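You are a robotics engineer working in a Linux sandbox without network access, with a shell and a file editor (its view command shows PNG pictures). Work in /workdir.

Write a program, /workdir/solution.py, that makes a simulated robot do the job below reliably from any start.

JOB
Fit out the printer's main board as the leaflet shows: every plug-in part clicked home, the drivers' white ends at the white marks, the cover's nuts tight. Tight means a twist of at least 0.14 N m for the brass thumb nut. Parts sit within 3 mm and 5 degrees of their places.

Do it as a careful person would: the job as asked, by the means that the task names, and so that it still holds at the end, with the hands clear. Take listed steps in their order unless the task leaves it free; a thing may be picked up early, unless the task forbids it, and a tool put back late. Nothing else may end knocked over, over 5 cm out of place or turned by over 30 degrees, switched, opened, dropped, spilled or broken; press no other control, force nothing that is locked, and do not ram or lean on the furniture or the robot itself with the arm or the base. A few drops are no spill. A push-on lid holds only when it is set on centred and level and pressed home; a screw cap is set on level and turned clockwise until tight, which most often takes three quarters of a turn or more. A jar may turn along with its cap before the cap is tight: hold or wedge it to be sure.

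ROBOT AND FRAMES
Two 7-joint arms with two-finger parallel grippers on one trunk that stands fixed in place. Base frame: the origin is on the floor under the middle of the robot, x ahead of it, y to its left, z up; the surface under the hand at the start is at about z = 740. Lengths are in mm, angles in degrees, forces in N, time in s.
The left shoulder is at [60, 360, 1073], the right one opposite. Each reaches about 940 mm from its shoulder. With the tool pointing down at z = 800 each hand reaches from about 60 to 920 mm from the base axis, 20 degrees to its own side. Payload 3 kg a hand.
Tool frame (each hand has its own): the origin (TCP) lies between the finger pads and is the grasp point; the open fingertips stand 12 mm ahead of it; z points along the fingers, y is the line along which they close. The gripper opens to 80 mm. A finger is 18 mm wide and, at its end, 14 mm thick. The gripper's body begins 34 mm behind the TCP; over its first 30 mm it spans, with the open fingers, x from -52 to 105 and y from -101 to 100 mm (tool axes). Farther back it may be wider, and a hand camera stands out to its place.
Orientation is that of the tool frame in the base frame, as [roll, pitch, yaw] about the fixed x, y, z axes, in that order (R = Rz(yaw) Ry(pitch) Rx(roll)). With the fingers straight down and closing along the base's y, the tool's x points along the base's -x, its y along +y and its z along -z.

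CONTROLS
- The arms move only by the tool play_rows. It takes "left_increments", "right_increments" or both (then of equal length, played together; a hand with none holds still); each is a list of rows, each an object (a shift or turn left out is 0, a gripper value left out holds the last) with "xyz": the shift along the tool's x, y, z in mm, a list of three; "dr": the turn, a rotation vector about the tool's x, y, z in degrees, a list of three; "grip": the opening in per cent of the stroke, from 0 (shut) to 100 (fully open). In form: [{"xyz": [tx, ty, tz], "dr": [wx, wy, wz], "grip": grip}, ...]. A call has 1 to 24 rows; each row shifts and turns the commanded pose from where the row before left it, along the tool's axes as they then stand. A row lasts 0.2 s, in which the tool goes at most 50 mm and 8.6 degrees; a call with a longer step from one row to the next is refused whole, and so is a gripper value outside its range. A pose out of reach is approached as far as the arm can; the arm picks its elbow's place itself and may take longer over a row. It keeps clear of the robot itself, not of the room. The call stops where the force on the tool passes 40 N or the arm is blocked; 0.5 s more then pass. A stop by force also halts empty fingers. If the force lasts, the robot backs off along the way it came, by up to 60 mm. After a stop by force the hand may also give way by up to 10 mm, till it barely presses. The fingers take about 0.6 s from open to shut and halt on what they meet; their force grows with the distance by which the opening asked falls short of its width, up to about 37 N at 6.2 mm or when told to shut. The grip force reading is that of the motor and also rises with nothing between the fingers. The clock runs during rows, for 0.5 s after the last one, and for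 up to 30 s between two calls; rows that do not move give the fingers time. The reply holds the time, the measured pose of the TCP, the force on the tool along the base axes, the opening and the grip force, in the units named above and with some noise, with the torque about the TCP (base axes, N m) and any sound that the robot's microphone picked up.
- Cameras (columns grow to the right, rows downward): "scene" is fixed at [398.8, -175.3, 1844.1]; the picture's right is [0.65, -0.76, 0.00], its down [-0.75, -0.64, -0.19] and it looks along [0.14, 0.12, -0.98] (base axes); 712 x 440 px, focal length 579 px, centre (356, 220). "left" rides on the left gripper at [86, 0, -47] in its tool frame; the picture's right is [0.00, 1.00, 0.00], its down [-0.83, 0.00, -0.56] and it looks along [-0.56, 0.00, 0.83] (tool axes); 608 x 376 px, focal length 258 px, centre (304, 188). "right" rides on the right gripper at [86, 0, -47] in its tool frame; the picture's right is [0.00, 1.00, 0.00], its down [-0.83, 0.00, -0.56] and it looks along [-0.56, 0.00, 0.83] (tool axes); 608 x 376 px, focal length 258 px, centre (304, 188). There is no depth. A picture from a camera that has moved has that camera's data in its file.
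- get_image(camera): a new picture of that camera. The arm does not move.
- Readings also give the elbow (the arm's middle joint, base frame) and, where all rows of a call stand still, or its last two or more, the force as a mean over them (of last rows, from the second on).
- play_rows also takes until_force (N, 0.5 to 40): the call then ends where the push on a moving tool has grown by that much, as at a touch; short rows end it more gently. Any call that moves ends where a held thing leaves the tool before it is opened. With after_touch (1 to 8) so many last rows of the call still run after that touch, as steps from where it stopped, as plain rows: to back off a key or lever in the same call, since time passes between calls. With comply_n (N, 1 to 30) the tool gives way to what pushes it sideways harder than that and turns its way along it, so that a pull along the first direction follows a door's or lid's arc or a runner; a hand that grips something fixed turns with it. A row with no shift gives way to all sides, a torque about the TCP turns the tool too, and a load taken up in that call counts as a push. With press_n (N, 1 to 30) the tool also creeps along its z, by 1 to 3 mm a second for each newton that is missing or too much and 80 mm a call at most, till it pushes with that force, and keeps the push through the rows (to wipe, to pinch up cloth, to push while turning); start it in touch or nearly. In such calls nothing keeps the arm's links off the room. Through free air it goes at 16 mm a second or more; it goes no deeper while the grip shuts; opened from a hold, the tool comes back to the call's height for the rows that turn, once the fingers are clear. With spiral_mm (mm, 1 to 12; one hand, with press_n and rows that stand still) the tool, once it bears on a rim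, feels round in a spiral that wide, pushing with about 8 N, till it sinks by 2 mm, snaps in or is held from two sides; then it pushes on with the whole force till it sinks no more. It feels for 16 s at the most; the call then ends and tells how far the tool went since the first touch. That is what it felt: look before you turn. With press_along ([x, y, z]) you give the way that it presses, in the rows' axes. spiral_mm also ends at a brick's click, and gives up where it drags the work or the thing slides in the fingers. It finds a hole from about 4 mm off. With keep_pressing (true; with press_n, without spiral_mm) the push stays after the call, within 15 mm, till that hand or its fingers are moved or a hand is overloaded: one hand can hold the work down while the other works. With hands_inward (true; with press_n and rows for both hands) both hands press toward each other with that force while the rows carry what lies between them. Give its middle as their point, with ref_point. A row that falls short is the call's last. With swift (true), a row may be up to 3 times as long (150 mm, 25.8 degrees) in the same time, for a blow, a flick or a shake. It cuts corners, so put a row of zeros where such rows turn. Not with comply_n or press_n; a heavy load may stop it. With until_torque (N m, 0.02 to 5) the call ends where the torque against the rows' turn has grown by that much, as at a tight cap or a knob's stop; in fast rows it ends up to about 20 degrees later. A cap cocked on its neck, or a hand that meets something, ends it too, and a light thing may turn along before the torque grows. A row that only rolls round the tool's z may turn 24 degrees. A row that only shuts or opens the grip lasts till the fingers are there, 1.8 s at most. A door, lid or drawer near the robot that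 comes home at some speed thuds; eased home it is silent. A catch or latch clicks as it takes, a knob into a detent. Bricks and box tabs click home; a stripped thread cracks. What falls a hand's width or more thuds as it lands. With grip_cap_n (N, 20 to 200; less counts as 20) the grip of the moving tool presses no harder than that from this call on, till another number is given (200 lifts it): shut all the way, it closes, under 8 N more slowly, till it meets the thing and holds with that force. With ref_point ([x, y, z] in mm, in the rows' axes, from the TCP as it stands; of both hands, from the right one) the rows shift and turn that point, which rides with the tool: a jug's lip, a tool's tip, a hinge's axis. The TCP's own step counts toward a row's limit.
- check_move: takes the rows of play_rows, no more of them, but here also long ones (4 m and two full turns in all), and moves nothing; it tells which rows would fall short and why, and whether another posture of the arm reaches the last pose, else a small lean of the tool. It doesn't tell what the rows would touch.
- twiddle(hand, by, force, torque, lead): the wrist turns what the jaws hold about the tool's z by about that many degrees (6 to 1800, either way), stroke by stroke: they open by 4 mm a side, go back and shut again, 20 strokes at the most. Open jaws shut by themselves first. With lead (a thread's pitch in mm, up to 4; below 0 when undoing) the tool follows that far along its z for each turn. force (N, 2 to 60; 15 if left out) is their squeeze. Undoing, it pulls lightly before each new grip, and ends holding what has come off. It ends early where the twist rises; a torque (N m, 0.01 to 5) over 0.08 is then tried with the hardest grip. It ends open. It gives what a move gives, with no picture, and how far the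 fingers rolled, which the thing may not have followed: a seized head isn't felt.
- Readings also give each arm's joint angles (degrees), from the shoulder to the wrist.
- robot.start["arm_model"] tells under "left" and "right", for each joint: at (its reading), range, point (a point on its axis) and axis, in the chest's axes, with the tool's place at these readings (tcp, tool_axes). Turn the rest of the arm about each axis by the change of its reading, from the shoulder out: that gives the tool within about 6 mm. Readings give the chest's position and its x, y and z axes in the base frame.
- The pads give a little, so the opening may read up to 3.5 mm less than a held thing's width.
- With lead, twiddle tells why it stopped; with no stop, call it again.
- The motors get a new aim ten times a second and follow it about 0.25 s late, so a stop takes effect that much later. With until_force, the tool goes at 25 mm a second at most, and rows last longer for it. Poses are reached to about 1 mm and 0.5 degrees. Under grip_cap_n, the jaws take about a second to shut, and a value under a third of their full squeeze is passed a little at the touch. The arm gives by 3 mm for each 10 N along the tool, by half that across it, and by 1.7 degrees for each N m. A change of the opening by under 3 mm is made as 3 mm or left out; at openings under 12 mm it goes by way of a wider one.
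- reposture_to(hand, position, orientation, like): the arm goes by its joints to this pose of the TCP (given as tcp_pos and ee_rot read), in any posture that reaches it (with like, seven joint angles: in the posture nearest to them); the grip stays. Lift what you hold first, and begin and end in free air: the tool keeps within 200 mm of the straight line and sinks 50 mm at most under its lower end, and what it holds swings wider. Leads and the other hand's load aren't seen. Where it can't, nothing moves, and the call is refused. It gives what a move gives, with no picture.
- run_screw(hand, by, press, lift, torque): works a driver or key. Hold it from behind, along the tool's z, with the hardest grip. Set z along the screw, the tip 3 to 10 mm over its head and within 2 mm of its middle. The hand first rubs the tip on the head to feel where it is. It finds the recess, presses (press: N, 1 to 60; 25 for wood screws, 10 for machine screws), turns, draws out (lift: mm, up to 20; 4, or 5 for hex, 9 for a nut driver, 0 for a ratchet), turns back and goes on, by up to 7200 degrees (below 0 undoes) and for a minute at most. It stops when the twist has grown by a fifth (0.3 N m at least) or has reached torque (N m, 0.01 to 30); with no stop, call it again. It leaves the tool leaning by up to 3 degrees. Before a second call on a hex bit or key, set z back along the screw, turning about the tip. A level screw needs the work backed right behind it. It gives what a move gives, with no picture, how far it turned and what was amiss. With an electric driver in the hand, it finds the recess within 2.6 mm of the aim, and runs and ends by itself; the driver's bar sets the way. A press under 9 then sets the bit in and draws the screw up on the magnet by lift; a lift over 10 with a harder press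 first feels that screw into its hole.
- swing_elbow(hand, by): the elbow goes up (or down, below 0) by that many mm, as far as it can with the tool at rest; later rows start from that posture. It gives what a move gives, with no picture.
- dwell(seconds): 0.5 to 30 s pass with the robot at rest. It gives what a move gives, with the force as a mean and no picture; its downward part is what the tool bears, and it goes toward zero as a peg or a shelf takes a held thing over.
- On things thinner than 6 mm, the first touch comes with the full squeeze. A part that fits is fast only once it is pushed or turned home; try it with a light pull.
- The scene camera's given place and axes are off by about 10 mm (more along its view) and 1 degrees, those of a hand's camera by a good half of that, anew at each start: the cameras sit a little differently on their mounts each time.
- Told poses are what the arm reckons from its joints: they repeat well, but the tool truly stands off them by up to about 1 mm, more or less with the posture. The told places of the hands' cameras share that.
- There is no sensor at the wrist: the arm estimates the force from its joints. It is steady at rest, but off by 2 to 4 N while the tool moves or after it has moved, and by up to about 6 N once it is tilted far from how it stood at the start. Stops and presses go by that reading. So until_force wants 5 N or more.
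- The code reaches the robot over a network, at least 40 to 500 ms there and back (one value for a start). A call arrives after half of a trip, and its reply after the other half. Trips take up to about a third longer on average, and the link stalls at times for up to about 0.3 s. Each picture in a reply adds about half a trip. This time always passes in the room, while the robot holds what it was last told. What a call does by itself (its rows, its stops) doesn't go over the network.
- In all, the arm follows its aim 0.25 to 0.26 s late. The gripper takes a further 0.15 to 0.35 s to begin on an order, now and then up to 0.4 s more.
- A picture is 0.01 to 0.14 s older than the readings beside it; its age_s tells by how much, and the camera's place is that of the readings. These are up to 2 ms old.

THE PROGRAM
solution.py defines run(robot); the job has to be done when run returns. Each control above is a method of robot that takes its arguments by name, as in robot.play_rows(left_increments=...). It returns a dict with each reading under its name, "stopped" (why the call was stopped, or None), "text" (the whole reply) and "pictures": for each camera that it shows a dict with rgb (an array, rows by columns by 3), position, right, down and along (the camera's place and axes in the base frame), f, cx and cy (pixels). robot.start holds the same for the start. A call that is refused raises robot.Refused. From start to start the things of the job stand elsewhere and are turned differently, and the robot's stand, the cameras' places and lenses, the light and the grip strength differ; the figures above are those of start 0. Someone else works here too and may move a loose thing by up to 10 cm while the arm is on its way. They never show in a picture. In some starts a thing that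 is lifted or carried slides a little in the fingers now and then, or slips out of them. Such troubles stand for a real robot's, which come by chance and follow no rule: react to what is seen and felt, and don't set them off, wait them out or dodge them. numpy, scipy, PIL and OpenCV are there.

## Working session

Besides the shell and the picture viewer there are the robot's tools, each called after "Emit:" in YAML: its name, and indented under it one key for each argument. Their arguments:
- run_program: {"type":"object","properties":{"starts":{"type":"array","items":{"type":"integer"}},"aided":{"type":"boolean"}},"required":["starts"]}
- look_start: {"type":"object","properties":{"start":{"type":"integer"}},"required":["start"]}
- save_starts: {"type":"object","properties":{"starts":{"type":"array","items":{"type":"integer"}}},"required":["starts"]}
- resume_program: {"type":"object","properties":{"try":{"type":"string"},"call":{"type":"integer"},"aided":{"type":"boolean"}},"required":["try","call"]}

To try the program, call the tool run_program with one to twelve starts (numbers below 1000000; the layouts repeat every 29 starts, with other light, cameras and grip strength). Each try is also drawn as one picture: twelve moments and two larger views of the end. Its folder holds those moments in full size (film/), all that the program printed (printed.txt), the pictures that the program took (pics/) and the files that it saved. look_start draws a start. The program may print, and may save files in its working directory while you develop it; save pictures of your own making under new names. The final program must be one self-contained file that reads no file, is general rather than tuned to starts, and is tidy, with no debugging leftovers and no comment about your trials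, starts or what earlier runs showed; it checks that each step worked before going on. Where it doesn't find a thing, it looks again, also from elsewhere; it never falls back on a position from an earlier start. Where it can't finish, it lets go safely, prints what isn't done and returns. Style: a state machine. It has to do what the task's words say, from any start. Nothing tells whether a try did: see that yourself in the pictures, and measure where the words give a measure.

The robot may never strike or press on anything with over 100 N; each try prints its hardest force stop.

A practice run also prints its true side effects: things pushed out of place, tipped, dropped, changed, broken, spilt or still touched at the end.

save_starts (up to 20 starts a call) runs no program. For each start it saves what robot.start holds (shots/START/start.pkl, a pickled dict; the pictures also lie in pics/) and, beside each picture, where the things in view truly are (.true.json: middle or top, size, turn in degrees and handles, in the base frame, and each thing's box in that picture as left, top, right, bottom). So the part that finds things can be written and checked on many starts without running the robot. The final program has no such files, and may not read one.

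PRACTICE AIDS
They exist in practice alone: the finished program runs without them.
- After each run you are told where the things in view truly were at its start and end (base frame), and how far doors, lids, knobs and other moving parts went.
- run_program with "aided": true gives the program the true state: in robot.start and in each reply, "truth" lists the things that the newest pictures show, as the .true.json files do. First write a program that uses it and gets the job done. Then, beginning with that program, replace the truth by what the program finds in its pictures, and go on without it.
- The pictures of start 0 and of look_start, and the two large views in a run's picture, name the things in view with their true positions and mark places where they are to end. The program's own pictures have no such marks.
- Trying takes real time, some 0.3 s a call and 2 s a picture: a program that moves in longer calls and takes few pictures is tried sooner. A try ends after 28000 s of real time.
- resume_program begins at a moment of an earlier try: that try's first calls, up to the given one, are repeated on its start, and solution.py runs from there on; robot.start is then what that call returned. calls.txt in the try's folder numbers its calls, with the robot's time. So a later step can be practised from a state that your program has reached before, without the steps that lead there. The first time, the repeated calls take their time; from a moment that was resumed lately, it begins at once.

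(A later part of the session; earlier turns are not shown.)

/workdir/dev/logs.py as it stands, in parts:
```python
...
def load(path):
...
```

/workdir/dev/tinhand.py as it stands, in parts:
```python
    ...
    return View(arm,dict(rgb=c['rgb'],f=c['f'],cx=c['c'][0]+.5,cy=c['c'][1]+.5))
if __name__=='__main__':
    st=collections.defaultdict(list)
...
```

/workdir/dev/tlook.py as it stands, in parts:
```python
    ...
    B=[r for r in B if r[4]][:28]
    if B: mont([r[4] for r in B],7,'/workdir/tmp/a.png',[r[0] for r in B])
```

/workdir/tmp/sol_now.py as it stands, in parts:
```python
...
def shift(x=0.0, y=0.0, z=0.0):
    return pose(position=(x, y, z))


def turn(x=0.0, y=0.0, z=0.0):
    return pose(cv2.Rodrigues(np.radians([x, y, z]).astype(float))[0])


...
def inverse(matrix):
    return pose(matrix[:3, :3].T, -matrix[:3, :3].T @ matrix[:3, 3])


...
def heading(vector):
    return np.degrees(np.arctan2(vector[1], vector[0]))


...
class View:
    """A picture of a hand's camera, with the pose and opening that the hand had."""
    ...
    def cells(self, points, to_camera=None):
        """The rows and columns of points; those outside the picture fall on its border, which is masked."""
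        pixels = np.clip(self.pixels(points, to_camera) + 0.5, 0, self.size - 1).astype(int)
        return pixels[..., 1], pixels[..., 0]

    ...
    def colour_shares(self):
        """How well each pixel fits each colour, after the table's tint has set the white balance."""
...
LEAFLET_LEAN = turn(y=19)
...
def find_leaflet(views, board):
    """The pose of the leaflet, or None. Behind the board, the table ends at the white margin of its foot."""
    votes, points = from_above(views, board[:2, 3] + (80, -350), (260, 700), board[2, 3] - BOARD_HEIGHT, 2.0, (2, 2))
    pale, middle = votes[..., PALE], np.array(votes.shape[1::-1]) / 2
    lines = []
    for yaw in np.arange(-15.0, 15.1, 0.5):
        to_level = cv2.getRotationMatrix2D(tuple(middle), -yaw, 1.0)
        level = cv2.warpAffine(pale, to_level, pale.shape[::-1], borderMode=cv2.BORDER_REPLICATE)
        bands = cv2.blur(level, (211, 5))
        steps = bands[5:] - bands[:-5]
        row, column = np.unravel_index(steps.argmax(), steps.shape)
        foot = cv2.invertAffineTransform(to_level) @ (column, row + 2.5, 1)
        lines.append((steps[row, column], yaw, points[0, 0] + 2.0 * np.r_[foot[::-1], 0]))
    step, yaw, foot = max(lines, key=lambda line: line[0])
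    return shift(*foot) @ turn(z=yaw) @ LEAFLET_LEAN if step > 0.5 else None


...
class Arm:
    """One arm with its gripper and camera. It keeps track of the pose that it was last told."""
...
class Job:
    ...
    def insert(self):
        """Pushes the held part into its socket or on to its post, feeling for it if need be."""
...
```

```bash
cd /workdir && sed -n 198,370p src/b3_scene.py; cat > tmp/q30.py <<'EOF'
"""how often the leaflet or the tray was not found"""
import sys,pickle,glob,numpy as np
sys.path.insert(0,'/workdir/tmp'); import sol_now as S
for d in sorted(glob.glob('/workdir/runs/04[3-7]_*')):
    try: f=open(d+'/log.pkl','rb')
    except Exception: continue
    n=0
    try:
        while True:
            e=pickle.load(f)
            if e.get('call')=='note' and e['state']=='calibrate': n+=1
            if e.get('call')=='note' and e['state']=='choose': break
    except Exception: continue
    l,t=e['furniture']; b=e['board']
    print(d[-12:],n,'leaflet',(S.inverse(b)@l)[:3,3].round(),round(S.heading((S.inverse(b)@l)[:3,0]),1),'tray',None if t is None else (S.inverse(b)@t)[:2,3].round())
EOF
cat src/*.py > tmp/sol_now.py; python tmp/q30.py
```

```text
def guesses(kinds, views, point, all_rests):
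    """Poses of parts resting near a point, the one that suits the colours best first."""
    found = []
    for kind in kinds:
        for rest in kind.rests if all_rests else kind.rests[:2]:
            period = kind.period if rest[2, 2] ** 2 > 0.5 else 180 if kind is SLEEVE else 360
            for first in range(0, max(period, 1), 90):
                yaws = range(first, first + 90, 18 if period else 90)
                places = [resting(kind, turn(z=yaw) @ rest, point) for yaw in yaws]
                score, share, place = best_place(kind.rough, places, views, level_offsets(8, 2.7))
                found.append((score, kind, period, place))
    parts = []
    for _, kind, period, place in sorted(found, key=lambda item: -item[0])[:8]:
        options = [(climb(kind.rough, shift(z=rise) @ place, views, np.eye(3)[:2], (2.0, 2.0, 1.0)), 1 - 0.03 * rise)
                   for rise in (0, 3, 6)]
        place, trust = max(options, key=lambda option: agreement(kind.rough, option[0], views)[0] * option[1])
        middle = shift(*apply(place, kind.middle))
        places = [middle @ turn(z=yaw) @ inverse(middle) @ place for yaw in (range(-12, 13, 6) if period else (0,))]
        score, share, place = best_place(kind.shape, places, views, level_offsets(1.0, 1.0))
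        parts.append(Part(kind, place, score * trust, share))
    return sorted(parts, key=lambda part: -part.score)


def tumbled(kinds, views, point, colour, floor, count):
    """Unlike poses of parts that lie anyhow at a point, the one that suits the colours best first."""
    parts = []
    for kind in kinds:
        unlike = []
        for place in tumble(kind.rough, views, point, colour, floor):
            part = Part(kind, place)
            if len(unlike) < count and not any(part.lies_like(other) for other in unlike):
                score, most = agreement(kind.shape, place, views)
                unlike.append(Part(kind, place, score[0], score[0] / most[0]))
        parts += unlike
    return sorted(parts, key=lambda part: -part.score)


def settle(part, views, world):
    """Fits a part to the edges of close pictures; one that lies about flat on its floor is laid on it."""
    kind = part.kind
    place, fit = fit_place(kind.shape, part.place, views, [3, 3, 3, 6, 6, 10], (5.0, 4.0, 3.0, 2.0, 2.0))
    level, lean = Part(kind, place).levelled()
    height = world.clearance(level)
    for drop, leeway in ((height, 0.1), (0.0, 1.0)) if lean < 12.0 and abs(height) < 4.0 else ():
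        flat, flat_fit = fit_place(kind.shape, shift(z=-drop) @ level.place, views, [2, 2, leeway, 0.001, 0.001, 5],
                                   (3.0, 2.0, 2.0))
        if flat_fit > fit - 0.12:
            place, fit = flat, flat_fit
            break
    score, most = agreement(kind.shape, place, views)
    height, lean = world.clearance(Part(kind, place)), Part(kind, place).levelled()[1]
    doubt = np.interp(height, (-5.0, -1.5, 1.0, 6.0), (0.6, 0.0, 0.0, 0.1)) + 0.05 * (lean > 6.0)
    return Part(kind, place, score[0] * (0.3 + fit) * (1 - doubt), score[0] / most[0], fit)


def find_small_parts(views, corner, size, world, all_rests):
    """The small parts in a rectangle of the table, roughly placed. The views' evidence is used up."""
    maps = [from_above(views, corner, size, world.table + height, 3.0, (9, 9)) for height in SEARCH_HEIGHTS]
    votes, points = (np.array(values) for values in zip(*maps))
    votes[(points[..., 2] > world.ceiling_at(points)) | ~world.in_work_area(points)] = -1.0
    found = []
    for colour in filter(world.kinds_of, (RED, ORANGE, YELLOW, GREEN, BLUE, VIOLET)):
        layer = cv2.GaussianBlur(votes[..., colour].max(0), (0, 0), 1.0)
        peaks = (layer > (0.0 if colour == VIOLET else 0.12)) & (layer == cv2.dilate(layer, np.ones((7, 7), np.uint8)))
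        for row, column in np.argwhere(peaks):
            point = highest(votes[:, row, column, colour], points[:, row, column])
            kinds, near, floor = world.kinds_of(colour), seeing(views, point, 3), world.floor_at(point)
            options = guesses(kinds, near, np.r_[point[:2], floor], all_rests or colour == VIOLET)[:1]
            if options[0].share < 0.6:
                options += tumbled(kinds, near, point, colour, floor, 1)
            found.append(max(options, key=lambda option: option.score))
    parts = []
    for part in sorted(found, key=lambda part: -part.share):
        share = share_of(part.kind.shape, part.place, seeing(views, part.centre, 3))
        if share > 0.3 and world.in_work_area(part.centre):
            parts.append(part)
            for view in views:
                view.cover_up(part)
    return parts


def examine(part, views, world):
    """The exact kind and pose of a roughly known small part."""
    kinds, floor = world.kinds_of(part.kind.colour), world.floor_at(part.centre)

    def best_of(options):
        return [settle(option, views, world) for option in options if option.score >= 0.6 * abs(options[0].score)]

    found = best_of(guesses(kinds, views, np.r_[part.centre[:2], floor], True))
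    if not found or not max(found, key=lambda option: option.score).certain:
        found += best_of(tumbled(kinds, views, part.centre, part.kind.colour, floor, 8))
    return max(found, key=lambda option: option.score, default=None)


def find_cover(views, corner, size, world):
    """The cover in a rectangle of the table, or None. Its fan shows the place, its clear plate the turn."""
    maps = [from_above(views, corner, size, world.table + height, 4.0, (side, side))
            for height in FAN_HEIGHTS for side in (36, 80)]
    votes, points = (np.array(values) for values in zip(*maps))
    votes, points = (votes[::2] - votes[1::2])[..., DARK], points[::2]
    possible = world.in_work_area(points) & (world.over_board(points) | (points[..., 2] < world.table + 50))
    point = highest(votes * possible, points)
    views = seeing(views, point, 3)

    def fitted(place, spreads, angles):
        fits = [fit_place(COVER.shape, place @ turn(z=angle), views, spreads, (8.0, 5.0, 3.0, 2.0, 2.0))
                for angle in angles]
        return [Part(COVER, place, share=share_of(COVER.shape, place, views), fit=fit) for place, fit in fits]

    places = [shift(*point[:2], world.table) @ turn(z=yaw) for yaw in range(0, 90, 6)]
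    flat = best_place(COVER.rough, places, views, level_offsets(12, 2))[2]
    options = fitted(flat, [3, 3, 0.3, 0.001, 0.001, 5], (-5, 0, 5, 85, 90, 95))
    if max(option.fit for option in options) < 0.6:
        for place in tumble(COVER.rough, views, point, DARK, world.table, 0.75)[:6]:
            place = fit_place(FAN, place, views, [3, 3, 3, 6, 6, 6], (5.0, 4.0, 3.0, 2.0, 2.0))[0]
            options += fitted(place, [2, 2, 2, 3, 3, 3], (0, 90))
    cover = max(options, key=lambda option: option.fit + 0.5 * option.share)
    return cover if cover.share > 0.3 and cover.fit > 0.2 else None


def gripped(kind, held):
    """A part in the tool's frame, after the pads have squared and centred it."""
    sideways = turn(x=90)
    place = inverse(sideways) @ Part(kind, sideways @ held).levelled()[0].place
    points = apply(place, kind.shape.points)
    between = points[(abs(points[:, 0]) < 9.0) & (points[:, 2] < max(11.0, points[:, 2].min() + 1)), 1]
    return Part(kind, shift(y=-(between.min() + between.max()) / 2) @ place if len(between) else place)


def find_in_hand(load, view):
    """A held part, in the tool's frame, as the hand's camera shows it. It may have slid or swung between the pads."""
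    kind, to_camera = load.kind, inverse(view.arm.mount)
    options = []
    for slide, swing in [*itertools.product((0, -3, 3, 6, 9), (0,)), *itertools.product((0, 4), (-25, -10, 10, 25))]:
        def slid(values):
            return shift(*values[:3]) @ shift(z=7) @ turn(y=swing + values[3]) @ shift(z=slide - 7) @ load.place

        spreads = [0.3, 0.3, 2, 4] if swing else [0.01, 0.3, 1.5, 0.01]
        values, fit = fit_edges([(view, kind.shape, lambda values: to_camera @ slid(values), view.clear)], spreads)
        part = Part(kind, slid(values), share=share_of(kind.shape, view.tool @ slid(values), [view]), fit=fit)
        doubt = 0.02 * abs(slide + values[2]) + (0.25 if swing else 0.08 if slide else 0.0)
        if not swing or abs(swing + values[3]) > 10.0:
            options.append((part.fit + max(part.share, 0.5) - doubt, part))
    return max(options, key=lambda option: option[0])[1]


def find_offered(part, views, giver):
    """A part in the fingers of one hand as the other hand's camera shows it."""
    masks = [view.clear * view.without_fingers(giver.tool, giver.gap) for view in views]
    place, fit = fit_place(part.kind.shape, part.place, views, [1.5, 1.5, 1.5, 4, 1, 1],
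                           (6.0, 4.0, 3.0, 2.0, 2.0), masks)
    return Part(part.kind, place, share=share_of(part.kind.shape, place, views), fit=fit)


def find_board_again(world, view, load):
    """The pose of the board as a close picture shows it past a held part."""
    mask = view.clear * ~view.silhouette(load.kind.shape.prisms, view.tool @ load.place, 3)
    return fit_place(world.assembly, world.board, [view], [1, 1, 0.02, 0.001, 0.001, 0.02], (4.0, 3.0, 2.0), [mask])[0]


def find_fitted(kind, place, views):
    """A part at or above its seat, as pictures show it."""
    options = []
    for rise in (0, 4, 7, 10):
        found, fit = fit_place(kind.shape, shift(z=rise) @ place, views, [0.3, 0.3, 0.7, 0.1, 0.1, 0.1],
                               (3.0, 2.0, 2.0))
        options.append((Part(kind, found, share=share_of(kind.shape, found, views), fit=fit), 0.15 * (rise != 0)))
    return max(options, key=lambda option: option[0].fit + option[0].share - option[1])[0]
/043_start51 0 leaflet [170.  -1. -17.] -0.2 tray [ 98. 208.]
/044_start74 0 leaflet [215.   0. -16.] -0.1 tray [101. 234.]
045_start121 1 leaflet [215. -10. -16.] -0.0 tray [100. 236.]
045_start123 1 leaflet [203.   8. -16.] -0.0 tray [100. 234.]
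045_start124 1 leaflet [207.  11. -16.] -1.3 tray [103. 238.]
045_start126 1 leaflet [196. -46. -16.] -1.0 tray [101. 235.]
045_start128 1 leaflet [196. -31. -16.] 1.5 tray [101. 236.]
045_start129 1 leaflet [193. -44. -16.] 5.4 tray [100. 235.]
045_start136 1 leaflet [213.  -0. -16.] -0.1 tray [102. 235.]
045_start137 1 leaflet [193.   6. -16.] -1.1 tray [109. 251.]
045_start138 1 leaflet [191. -37. -16.] -3.0 tray [ 97. 208.]
045_start140 1 leaflet [195. -94. -16.] -2.5 tray [100. 235.]
045_start142 1 leaflet [213.  -2. -16.] 0.0 tray [102. 235.]
045_start143 1 leaflet [180. -58. -16.] 2.9 tray [100. 235.]
046_start145 1 leaflet [215.  -0. -16.] -0.1 tray [100. 235.]
046_start146 1 leaflet [201.  50. -16.] 2.5 tray [100. 235.]
046_start147 1 leaflet [175.  -7. -16.] 1.0 tray [102. 197.]
046_start148 1 leaflet [213.  -2. -16.] -0.0 tray [100. 234.]
046_start149 1 leaflet [194.  19. -16.] 2.5 tray [ 99. 235.]
046_start151 1 leaflet [188. -23. -16.] -1.9 tray [ 96. 236.]
046_start154 1 leaflet [215.   2. -16.] 0.1 tray [101. 235.]
046_start156 1 leaflet [198.  82. -16.] -2.0 tray [100. 235.]
046_start159 1 leaflet [195.  14. -16.] 1.5 tray [106. 269.]
046_start160 1 leaflet [205.   6. -16.] 0.0 tray [100. 236.]
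046_start161 1 leaflet [215.   0. -16.] 0.1 tray [100. 235.]
046_start162 1 leaflet [213.  -8. -16.] -0.1 tray [143. 225.]
047_start200 1 leaflet [213.  -2. -16.] 0.0 tray [100. 235.]
047_start201 1 leaflet [180. -57. -16.] 3.1 tray [ 99. 235.]
047_start202 1 leaflet [215.  -0. -16.] -0.1 tray [108. 255.]
047_start204 1 leaflet [201.  49. -16.] 2.4 tray [100. 235.]
047_start207 1 leaflet [194.  41. -16.] 2.0 tray [100. 234.]
047_start208 1 leaflet [213.  -1. -16.] -0.2 tray [101. 237.]
047_start212 1 leaflet [213.   2. -16.] 0.1 tray [100. 235.]
047_start219 1 leaflet [215.  -0. -16.] -0.0 tray [100. 235.]
```

```bash
cd /workdir && ls -d runs/*_start51 && cat tmp/q22.py | head -30 && cat dev/logwrap.py && ls tmp/*.py | tr '\n' ' ' && grep -l find_leaflet tmp/*.py dev/*.py
```

```text
runs/040_start51
runs/043_start51
"""replays every logged choose>PICK with the present planner and prints those that change"""
import sys,pickle,numpy as np,types,time
sys.path.insert(0,'/workdir/tmp'); import sol_now as S
np.set_printoptions(suppress=True,linewidth=200,precision=0)
K={k.name:k for k in [v for v in vars(S).values() if isinstance(v,type(S.NUT))]+list(S.FUSES)}
for spec in sys.argv[1:]:
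    run,call=spec.split(':'); f=open(f'/workdir/runs/{run}/log.pkl','rb'); st=pickle.load(f)['reply']; last=st; notes=[]
    while True:
        try: e=pickle.load(f)
        except Exception: break
        if e['call']=='note':
            if e['n']>int(call): break
            if e['state']=='choose': note=e; rep=last
        elif e['call']!='get_image': last=e['reply']
    robot=types.SimpleNamespace(start=st); rd=dict(st); arms=[S.Arm(robot,s,rd) for s in('left','right')]
    rd.update(rep)
    for a,m,b in zip(arms,note['mounts'],note['boards']): a.mount,a.board,a.aim=m,b,a.tool
    w=S.World.__new__(S.World); w.board=note['board']; w.leaflet,w.tray=note['furniture']; w.assembly=S.BOARD; w.steps=S.STEPS
    for step,left in zip(S.STEPS,note['steps']):
        for seat in step:
            if not any(np.allclose(seat.place,p) for p in left): w.add_fitted(seat,seat.place)
    w.parts=[S.Part(K[n],p) for n,p in note['parts']]
    pl=S.Planner(w,arms); seats=next(filter(None,w.steps))
    for heights in (0,64):
        S.WRIST_RADIUS=heights; t=time.time(); plan=pl.choose(seats,None,arms[0],False)
        print(spec,note['n'],heights,plan and (plan.part.kind.name,plan.part.centre,plan.way.name,plan.grasp.arm.side,round(S.pitch_of(plan.grasp.tool)),round(S.yaw_of(plan.grasp.tool)),round(plan.cost,1)),'%.1fs'%(time.time()-t))


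# ======== development wrapper: logs calls and pictures ========
import pickle as _pickle, time as _time, os as _os
class _Spy:
    def __init__(s, robot):
        s._r = robot; s.start = robot.start; s.Refused = robot.Refused; s.n = 0; s.last = robot.start; s.tag = ''; s.hook = lambda *a: None
        s.f = open('log.pkl', 'wb')
        st = {k: v for k, v in robot.start.items() if k != 'pictures'}
        st['pictures'] = {c: {k: (np.array(v) if k == 'rgb' else v) for k, v in dict(p).items()} for c, p in robot.start['pictures'].items()}
        _pickle.dump({'call': 'start', 'reply': st}, s.f)
    def note(s, **k):
        _pickle.dump({'call': 'note', **k}, s.f); s.f.flush()
    def __getattr__(s, name):
        def call(**k):
            r = getattr(s._r, name)(**k); s.n += 1
            d = {a: b for a, b in r.items() if a != 'pictures'}
            if name == 'get_image':
                d['pictures'] = {c: {a: (cv2.imencode('.png', np.array(b))[1] if a == 'rgb' else b) for a, b in dict(p).items()} for c, p in r['pictures'].items()}
            _pickle.dump({'call': name, 'n': s.n, 'args': k, 'reply': d, 'tag': s.tag}, s.f); s.f.flush()
            s.hook(name, k, r)
            return r
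        return call
tmp/bdims.py tmp/boards.py tmp/cal.py tmp/cal2.py tmp/crops.py tmp/crops2.py tmp/d1.py tmp/e1.py tmp/e2.py tmp/e3.py tmp/e4.py tmp/e5.py tmp/e6.py tmp/e7.py tmp/e8.py tmp/e9.py tmp/err.py tmp/fine.py tmp/fing.py tmp/g1.py tmp/g10.py tmp/g2.py tmp/g3.py tmp/g4.py tmp/g5.py tmp/g6.py tmp/g7.py tmp/g8.py tmp/g9.py tmp/ins.py tmp/joints.py tmp/joints2.py tmp/kin.py tmp/lay.py tmp/leaf.py tmp/leaf2.py tmp/lime.py tmp/lime2.py tmp/lime3.py tmp/lying.py tmp/miss.py tmp/names_t.py tmp/ov.py tmp/p1.py tmp/p16.py tmp/p2.py tmp/p3.py tmp/p4.py tmp/p5.py tmp/p6.py tmp/pdims.py tmp/plan.py tmp/q.py tmp/q10.py tmp/q11.py tmp/q2.py tmp/q20.py tmp/q21.py tmp/q22.py tmp/q23.py tmp/q24.py tmp/q25.py tmp/q3.py tmp/q30.py tmp/q4.py tmp/q5.py tmp/q6.py tmp/q7.py tmp/q8.py tmp/q9.py tmp/reach.py tmp/seat.py tmp/sol_now.py tmp/surv.py tmp/tdims.py tmp/v1.py tmp/v2.py tmp/v6.py tmp/viol.py tmp/leaf2.py
tmp/sol_now.py
```

```bash
cd /workdir && cat tmp/leaf2.py; cat > tmp/q31.py <<'EOF'
"""the leaflet's step strength on logged overviews"""
import sys,pickle,glob,numpy as np,types,cv2,re
sys.path.insert(0,'/workdir/tmp')
src=open('/workdir/tmp/sol_now.py').read().replace("return shift(*foot) @ turn(z=yaw) @ LEAFLET_LEAN if step > 0.5 else None","return step, yaw, foot, pale")
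S=types.ModuleType('S'); exec(src,S.__dict__)
def load(d):
    f=open(d+'/log.pkl','rb'); st=pickle.load(f)['reply']; pics=[]; last=st
    while True:
        e=pickle.load(f)
        if e['call']=='note':
            if e['state']=='choose': break
        elif e['call']=='get_image': pics.append((e['args']['camera'],last,e['reply']))
        else: last=e['reply']
    robot=types.SimpleNamespace(start=st); rd=dict(st); arms={s:S.Arm(robot,s,rd) for s in('left','right')}
    for a,m in zip(arms.values(),e['mounts']): a.mount=m
    views=[]
    for side,last,r in pics[:8]:
        rd.update(last); p=dict(r['pictures'][side]); p['rgb']=cv2.imdecode(p['rgb'],-1); views.append(S.View(arms[side],p))
    return views,e
if __name__=='__main__':
  for d in sorted(sum((glob.glob('/workdir/runs/'+a) for a in sys.argv[1:]),[])):
    try: views,e=load(d)
    except Exception as x: continue
    step,yaw,foot,_=S.find_leaflet(views,e['board'])
    print(d[-12:],'%.2f'%step,yaw,(foot-e['board'][:3,3]).round()[:2],end=' | ')
EOF
export OMP_NUM_THREADS=1 OPENBLAS_NUM_THREADS=1; python tmp/q31.py '03[5-9]*' '04[0-7]*'
```

```text
import sys; sys.path.insert(0,'dev')
from vis import *
res=pickle.load(open('tmp/cal3.pkl','rb')); ims=[]
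for st in [0,2,6,13,22,23,27,25]:
    arms,V,log=views_of(f'runs/014_start{st}',lambda s:s['tag']=='survey')
    for s,a in arms.items(): a.mount=res[st,s][0]
    b=res[st,'right'][1]; L=find_leaflet(V,b)
    votes,points=from_above(V,b[:2,3]+(80,-400),(200,800),740,2.,(2,2))
    im=np.repeat(np.clip(128+votes[...,PALE]*127,0,255).astype('uint8')[...,None],3,2).copy()
    for e in(-210,210):
        p=(apply(L,[0,e,0])-points[0,0])/2; cv2.circle(im,(int(p[1]),int(p[0])),3,(255,0,0))
    ims.append(cv2.resize(im,None,fx=2,fy=2))
mont(ims,2,'tmp/m.png',[0,2,6,13,22,23,27,25])
/038_start32 1.51 0.0 [213.  -2.] | /038_start33 1.34 2.0 [194.  19.] | /038_start35 1.36 -2.0 [188. -25.] | /038_start38 1.45 0.0 [213.   2.] | /038_start40 1.31 -2.0 [198.  84.] | /038_start43 1.35 1.5 [195.  12.] | /038_start44 1.22 0.0 [203.   4.] | /038_start45 1.29 0.0 [213.   0.] | /038_start46 1.32 0.0 [213.  -2.] | /038_start47 1.37 2.5 [196. -69.] | /038_start48 1.33 0.0 [215.  -4.] | /038_start52 1.42 0.0 [ 211. -106.] | /040_start49 1.47 0.0 [213.  -0.] | /040_start50 1.42 -1.0 [193.   4.] | /040_start51 0.19 -3.0 [209. -38.] | /040_start53 1.30 -2.5 [195. -95.] | /040_start54 1.48 0.0 [211.  -6.] | /040_start55 1.45 0.0 [215.   2.] | /040_start56 1.44 3.0 [180. -58.] | /040_start74 1.36 0.0 [215.   2.] | /041_start53 0.00 -15.0 [  -1. -306.] | /042_start50 0.00 -15.0 [  -1. -306.] | /043_start51 0.00 -15.0 [  -1. -306.] | /044_start74 0.00 -15.0 [  -1. -306.] | 045_start121 1.22 0.0 [215.  -6.] | 045_start123 1.36 0.0 [203.   8.] | 045_start124 1.19 -1.0 [209.  10.] | 045_start126 1.37 -1.0 [196. -46.] | 045_start128 1.33 1.5 [198. -32.] | 045_start129 1.39 5.5 [193. -44.] | 045_start136 1.46 0.0 [213.   2.] | 045_start137 1.26 -1.0 [193.   4.] | 045_start138 1.26 -3.0 [191. -37.] | 045_start140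 1.43 -2.5 [195. -93.] | 045_start142 1.28 0.0 [213.  -0.] | 045_start143 1.40 3.0 [180. -58.] | 046_start145 1.32 0.0 [215.  -0.] | 046_start146 1.47 2.5 [201.  48.] | 046_start147 1.36 1.0 [175.  -7.] | 046_start148 1.51 0.0 [213.  -2.] | 046_start149 1.27 2.5 [194.  21.] | 046_start151 1.40 -2.0 [188. -23.] | 046_start154 1.42 0.0 [215.   2.] | 046_start156 1.39 -2.0 [198.  82.] | 046_start159 1.41 1.5 [195.  14.] | 046_start160 1.19 0.0 [205.   4.] | 046_start161 1.32 0.0 [215.   0.] | 046_start162 1.32 0.0 [213.   0.] | 047_start200 1.46 0.0 [213.  -2.] | 047_start201 1.32 3.0 [180. -58.] | 047_start202 1.34 0.0 [215.   0.] | 047_start204 1.36 2.5 [201.  50.] | 047_start207 1.26 2.0 [194.  21.] | 047_start208 1.36 0.0 [213.  -0.] | 047_start212 1.47 0.0 [213.   2.] | 047_start219 1.31 0.0 [215.   0.] | 
```

```bash
cd /workdir && cat > tmp/q32.py <<'EOF'
import sys; sys.path.insert(0,'/workdir/tmp')
from q31 import *
rows=[]
for d in sys.argv[1:]:
    views,e=load('/workdir/runs/'+d)
    step,yaw,foot,pale=S.find_leaflet(views,e['board'])
    ims=[]
    for v in (views[2],views[6]):
        ims.append(v.rgb.astype('uint8')); 
    v=views[2]; ims.append(np.repeat((v.colour_shares()[...,S.PALE]*255).astype('uint8')[...,None],3,2))
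    rows.append(np.hstack(ims))
    for v in views:
        pts=foot+np.array([[12,y,30] for y in (-200,200)]+[[3,0,5],[-20,0,0]])
        print(d,[v.rgb[v.cells(p)].astype(int).tolist() for p in pts])
cv2.imwrite('/workdir/tmp/a.png',np.vstack(rows)[...,::-1])
EOF
python tmp/q32.py 040_start51 045_start138
```

```text
040_start51 [[186, 184, 181], [214, 216, 223], [186, 184, 181], [124, 150, 164]]
040_start51 [[121, 133, 125], [219, 215, 211], [205, 204, 200], [133, 154, 164]]
040_start51 [[166, 185, 186], [205, 201, 196], [218, 214, 211], [97, 112, 121]]
040_start51 [[194, 193, 189], [93, 104, 111], [83, 87, 87], [82, 82, 83]]
040_start51 [[254, 237, 204], [153, 145, 137], [254, 232, 199], [131, 127, 120]]
040_start51 [[246, 218, 187], [154, 141, 115], [252, 210, 179], [104, 104, 102]]
040_start51 [[255, 233, 208], [118, 94, 76], [255, 253, 222], [165, 161, 154]]
040_start51 [[145, 125, 114], [246, 201, 174], [233, 196, 166], [145, 140, 136]]
045_start138 [[155, 153, 136], [151, 153, 147], [134, 130, 116], [126, 147, 146]]
045_start138 [[156, 154, 137], [158, 152, 137], [85, 89, 80], [131, 148, 149]]
045_start138 [[170, 167, 150], [160, 155, 139], [155, 152, 136], [125, 144, 143]]
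045_start138 [[168, 164, 147], [49, 44, 34], [66, 67, 56], [67, 66, 57]]
045_start138 [[137, 134, 121], [128, 130, 123], [129, 130, 117], [118, 140, 138]]
045_start138 [[132, 131, 114], [105, 123, 121], [134, 134, 119], [113, 131, 130]]
045_start138 [[155, 153, 138], [142, 138, 122], [163, 163, 144], [131, 148, 148]]
045_start138 [[75, 76, 70], [157, 155, 140], [137, 135, 123], [129, 146, 148]]
```

View /workdir/tmp/a.png

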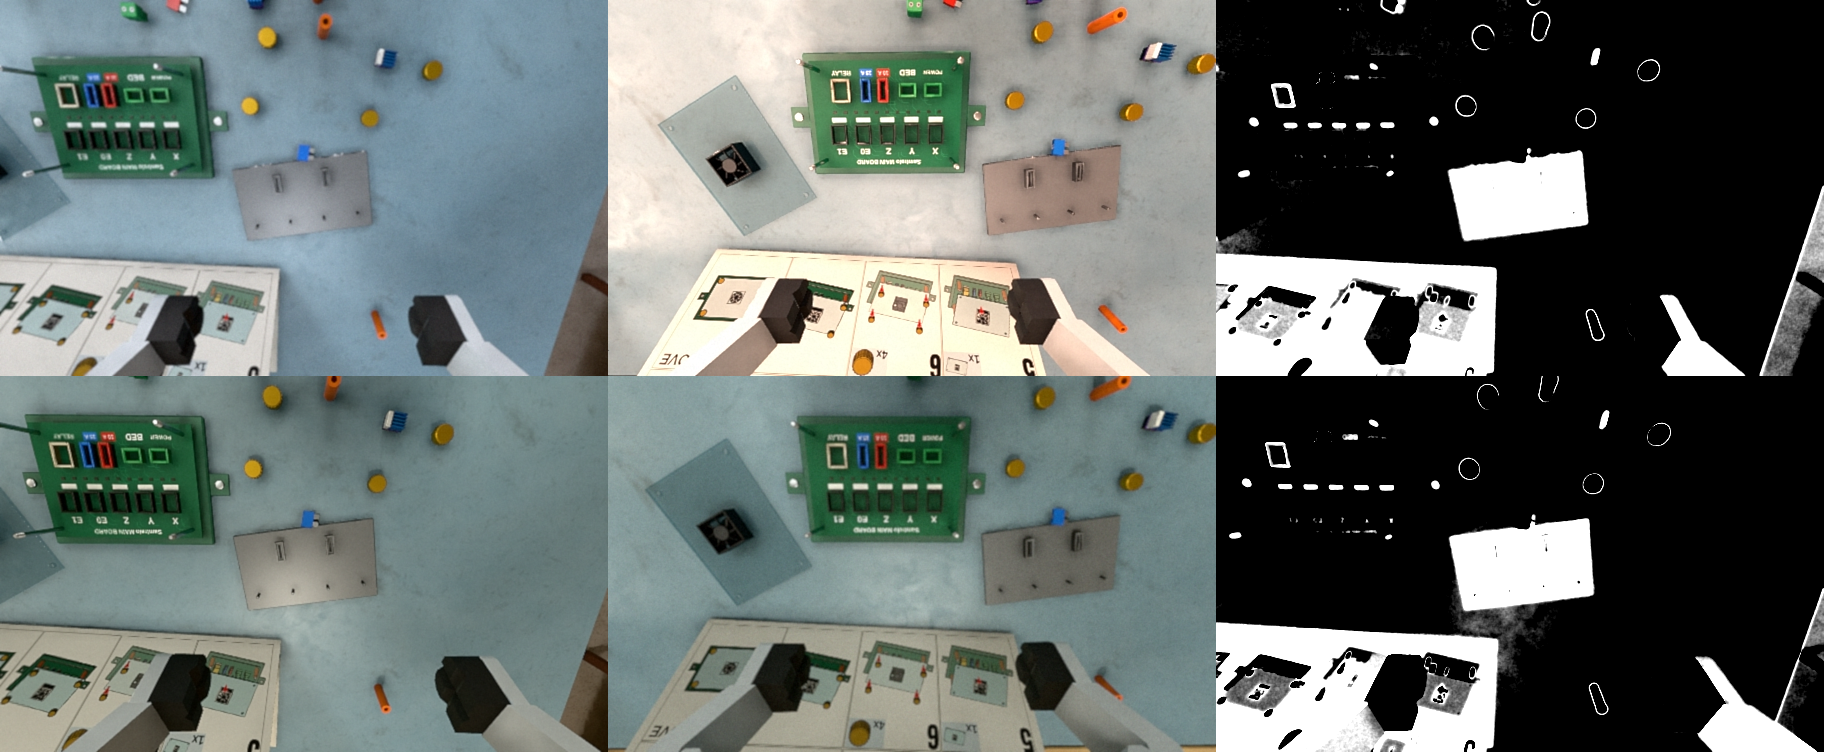

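```bash
cd /workdir && cat > tmp/q33.py <<'EOF'
import sys,pickle,glob,numpy as np,cv2
seen={}
T=np.array([.8,.955])
def stats(rgb):
    some=cv2.GaussianBlur(rgb.astype('float32'),(0,0),.6)[::4,::4].reshape(-1,3)+1; r=some[:,:2]/some[:,2:]
    ok=(abs(r-T)<(.2,.12)).all(1)&(r[:,0]<.95*r[:,1])&(some[:,2]>50)
    return np.r_[np.median(r,0),ok.mean(),np.median(some[:,2])]
for d in sorted(glob.glob('/workdir/runs/0[2-4]*_start*')):
    n=int(d.split('start')[1])
    if n in seen: continue
    try:
        f=open(d+'/log.pkl','rb'); st=pickle.load(f)['reply']; pics={'left':[],'right':[]}
        while sum(map(len,pics.values()))<8:
            e=pickle.load(f)
            if e['call']=='get_image': c=e['args']['camera']; pics[c].append(cv2.imdecode(e['reply']['pictures'][c]['rgb'],-1))
        if len(pics['left'])!=4: continue
    except Exception: continue
    seen[n]={c:np.array([stats(p) for p in pics[c]]) for c in pics}
rows=[(n,c,*np.median(v[c],0),v[c][:,2].min()) for n,v in seen.items() for c in v]
rows.sort(key=lambda r:r[2]/r[3])
print(len(seen))
for r in rows[:5]+rows[len(rows)//2:len(rows)//2+1]+rows[-16:]: print(r[:2],np.round(r[2:],2))
print('by r/b'); rows.sort(key=lambda r:r[2])
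for r in rows[:3]+rows[-6:]: print(r[:2],np.round(r[2:],2))
print('by g/b'); rows.sort(key=lambda r:r[3])
for r in rows[:3]+rows[-6:]: print(r[:2],np.round(r[2:],2))
EOF
python tmp/q33.py; ls shots | wc -l; ls shots | tr '\n' ' '
```

```text
80
(207, 'right') [  0.59   0.86   0.32 214.37   0.29]
(123, 'right') [  0.7    0.89   0.87 163.76   0.85]
(24, 'left') [  0.72   0.92   0.72 132.55   0.62]
(17, 'right') [  0.71   0.88   0.84 149.14   0.78]
(200, 'left') [  0.75   0.94   0.73 123.49   0.66]
(219, 'right') [  0.81   0.94   0.8  168.05   0.72]
(45, 'left') [  0.88   0.99   0.58 134.43   0.48]
(143, 'right') [  0.86   0.96   0.72 124.37   0.6 ]
(43, 'right') [  0.92   1.02   0.72 143.42   0.6 ]
(40, 'left') [  0.92   1.02   0.58 109.68   0.46]
(26, 'right') [  0.9    1.     0.74 153.04   0.62]
(219, 'left') [  0.87   0.96   0.6  134.07   0.48]
(53, 'right') [  0.93   1.03   0.7  184.65   0.58]
(126, 'left') [  0.89   0.98   0.59 135.98   0.5 ]
(32, 'left') [  0.92   1.01   0.61 127.4    0.51]
(128, 'right') [  0.97   1.06   0.67 102.62   0.55]
(136, 'right') [  0.94   1.03   0.7  129.23   0.58]
(149, 'left') [  0.94   1.02   0.66 133.25   0.57]
(23, 'right') [  0.98   1.05   0.58 136.19   0.51]
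(53, 'left') [  1.     1.06   0.5  168.48   0.4 ]
(148, 'right') [  0.95   1.01   0.55 175.26   0.47]
(51, 'right') [  1.07   1.05   0.   173.68   0.  ]
by r/b
(207, 'right') [  0.59   0.86   0.32 214.37   0.29]
(123, 'right') [  0.7    0.89   0.87 163.76   0.85]
(17, 'left') [  0.7    0.87   0.75 184.64   0.66]
(136, 'right') [  0.94   1.03   0.7  129.23   0.58]
(148, 'right') [  0.95   1.01   0.55 175.26   0.47]
(128, 'right') [  0.97   1.06   0.67 102.62   0.55]
(23, 'right') [  0.98   1.05   0.58 136.19   0.51]
(53, 'left') [  1.     1.06   0.5  168.48   0.4 ]
(51, 'right') [  1.07   1.05   0.   173.68   0.  ]
by g/b
(207, 'right') [  0.59   0.86   0.32 214.37   0.29]
(17, 'left') [  0.7    0.87   0.75 184.64   0.66]
(17, 'right') [  0.71   0.88   0.84 149.14   0.78]
(129, 'left') [  0.93   1.04   0.63 113.66   0.55]
(51, 'right') [  1.07   1.05   0.   173.68   0.  ]
(23, 'right') [  0.98   1.05   0.58 136.19   0.51]
(128, 'left') [  0.92   1.05   0.63 119.73   0.57]
(128, 'right') [  0.97   1.06   0.67 102.62   0.55]
(53, 'left') [  1.     1.06   0.5  168.48   0.4 ]
29
0 1 10 11 12 13 14 15 16 17 18 19 2 20 21 22 23 24 25 26 27 28 3 4 5 6 7 8 9 
```

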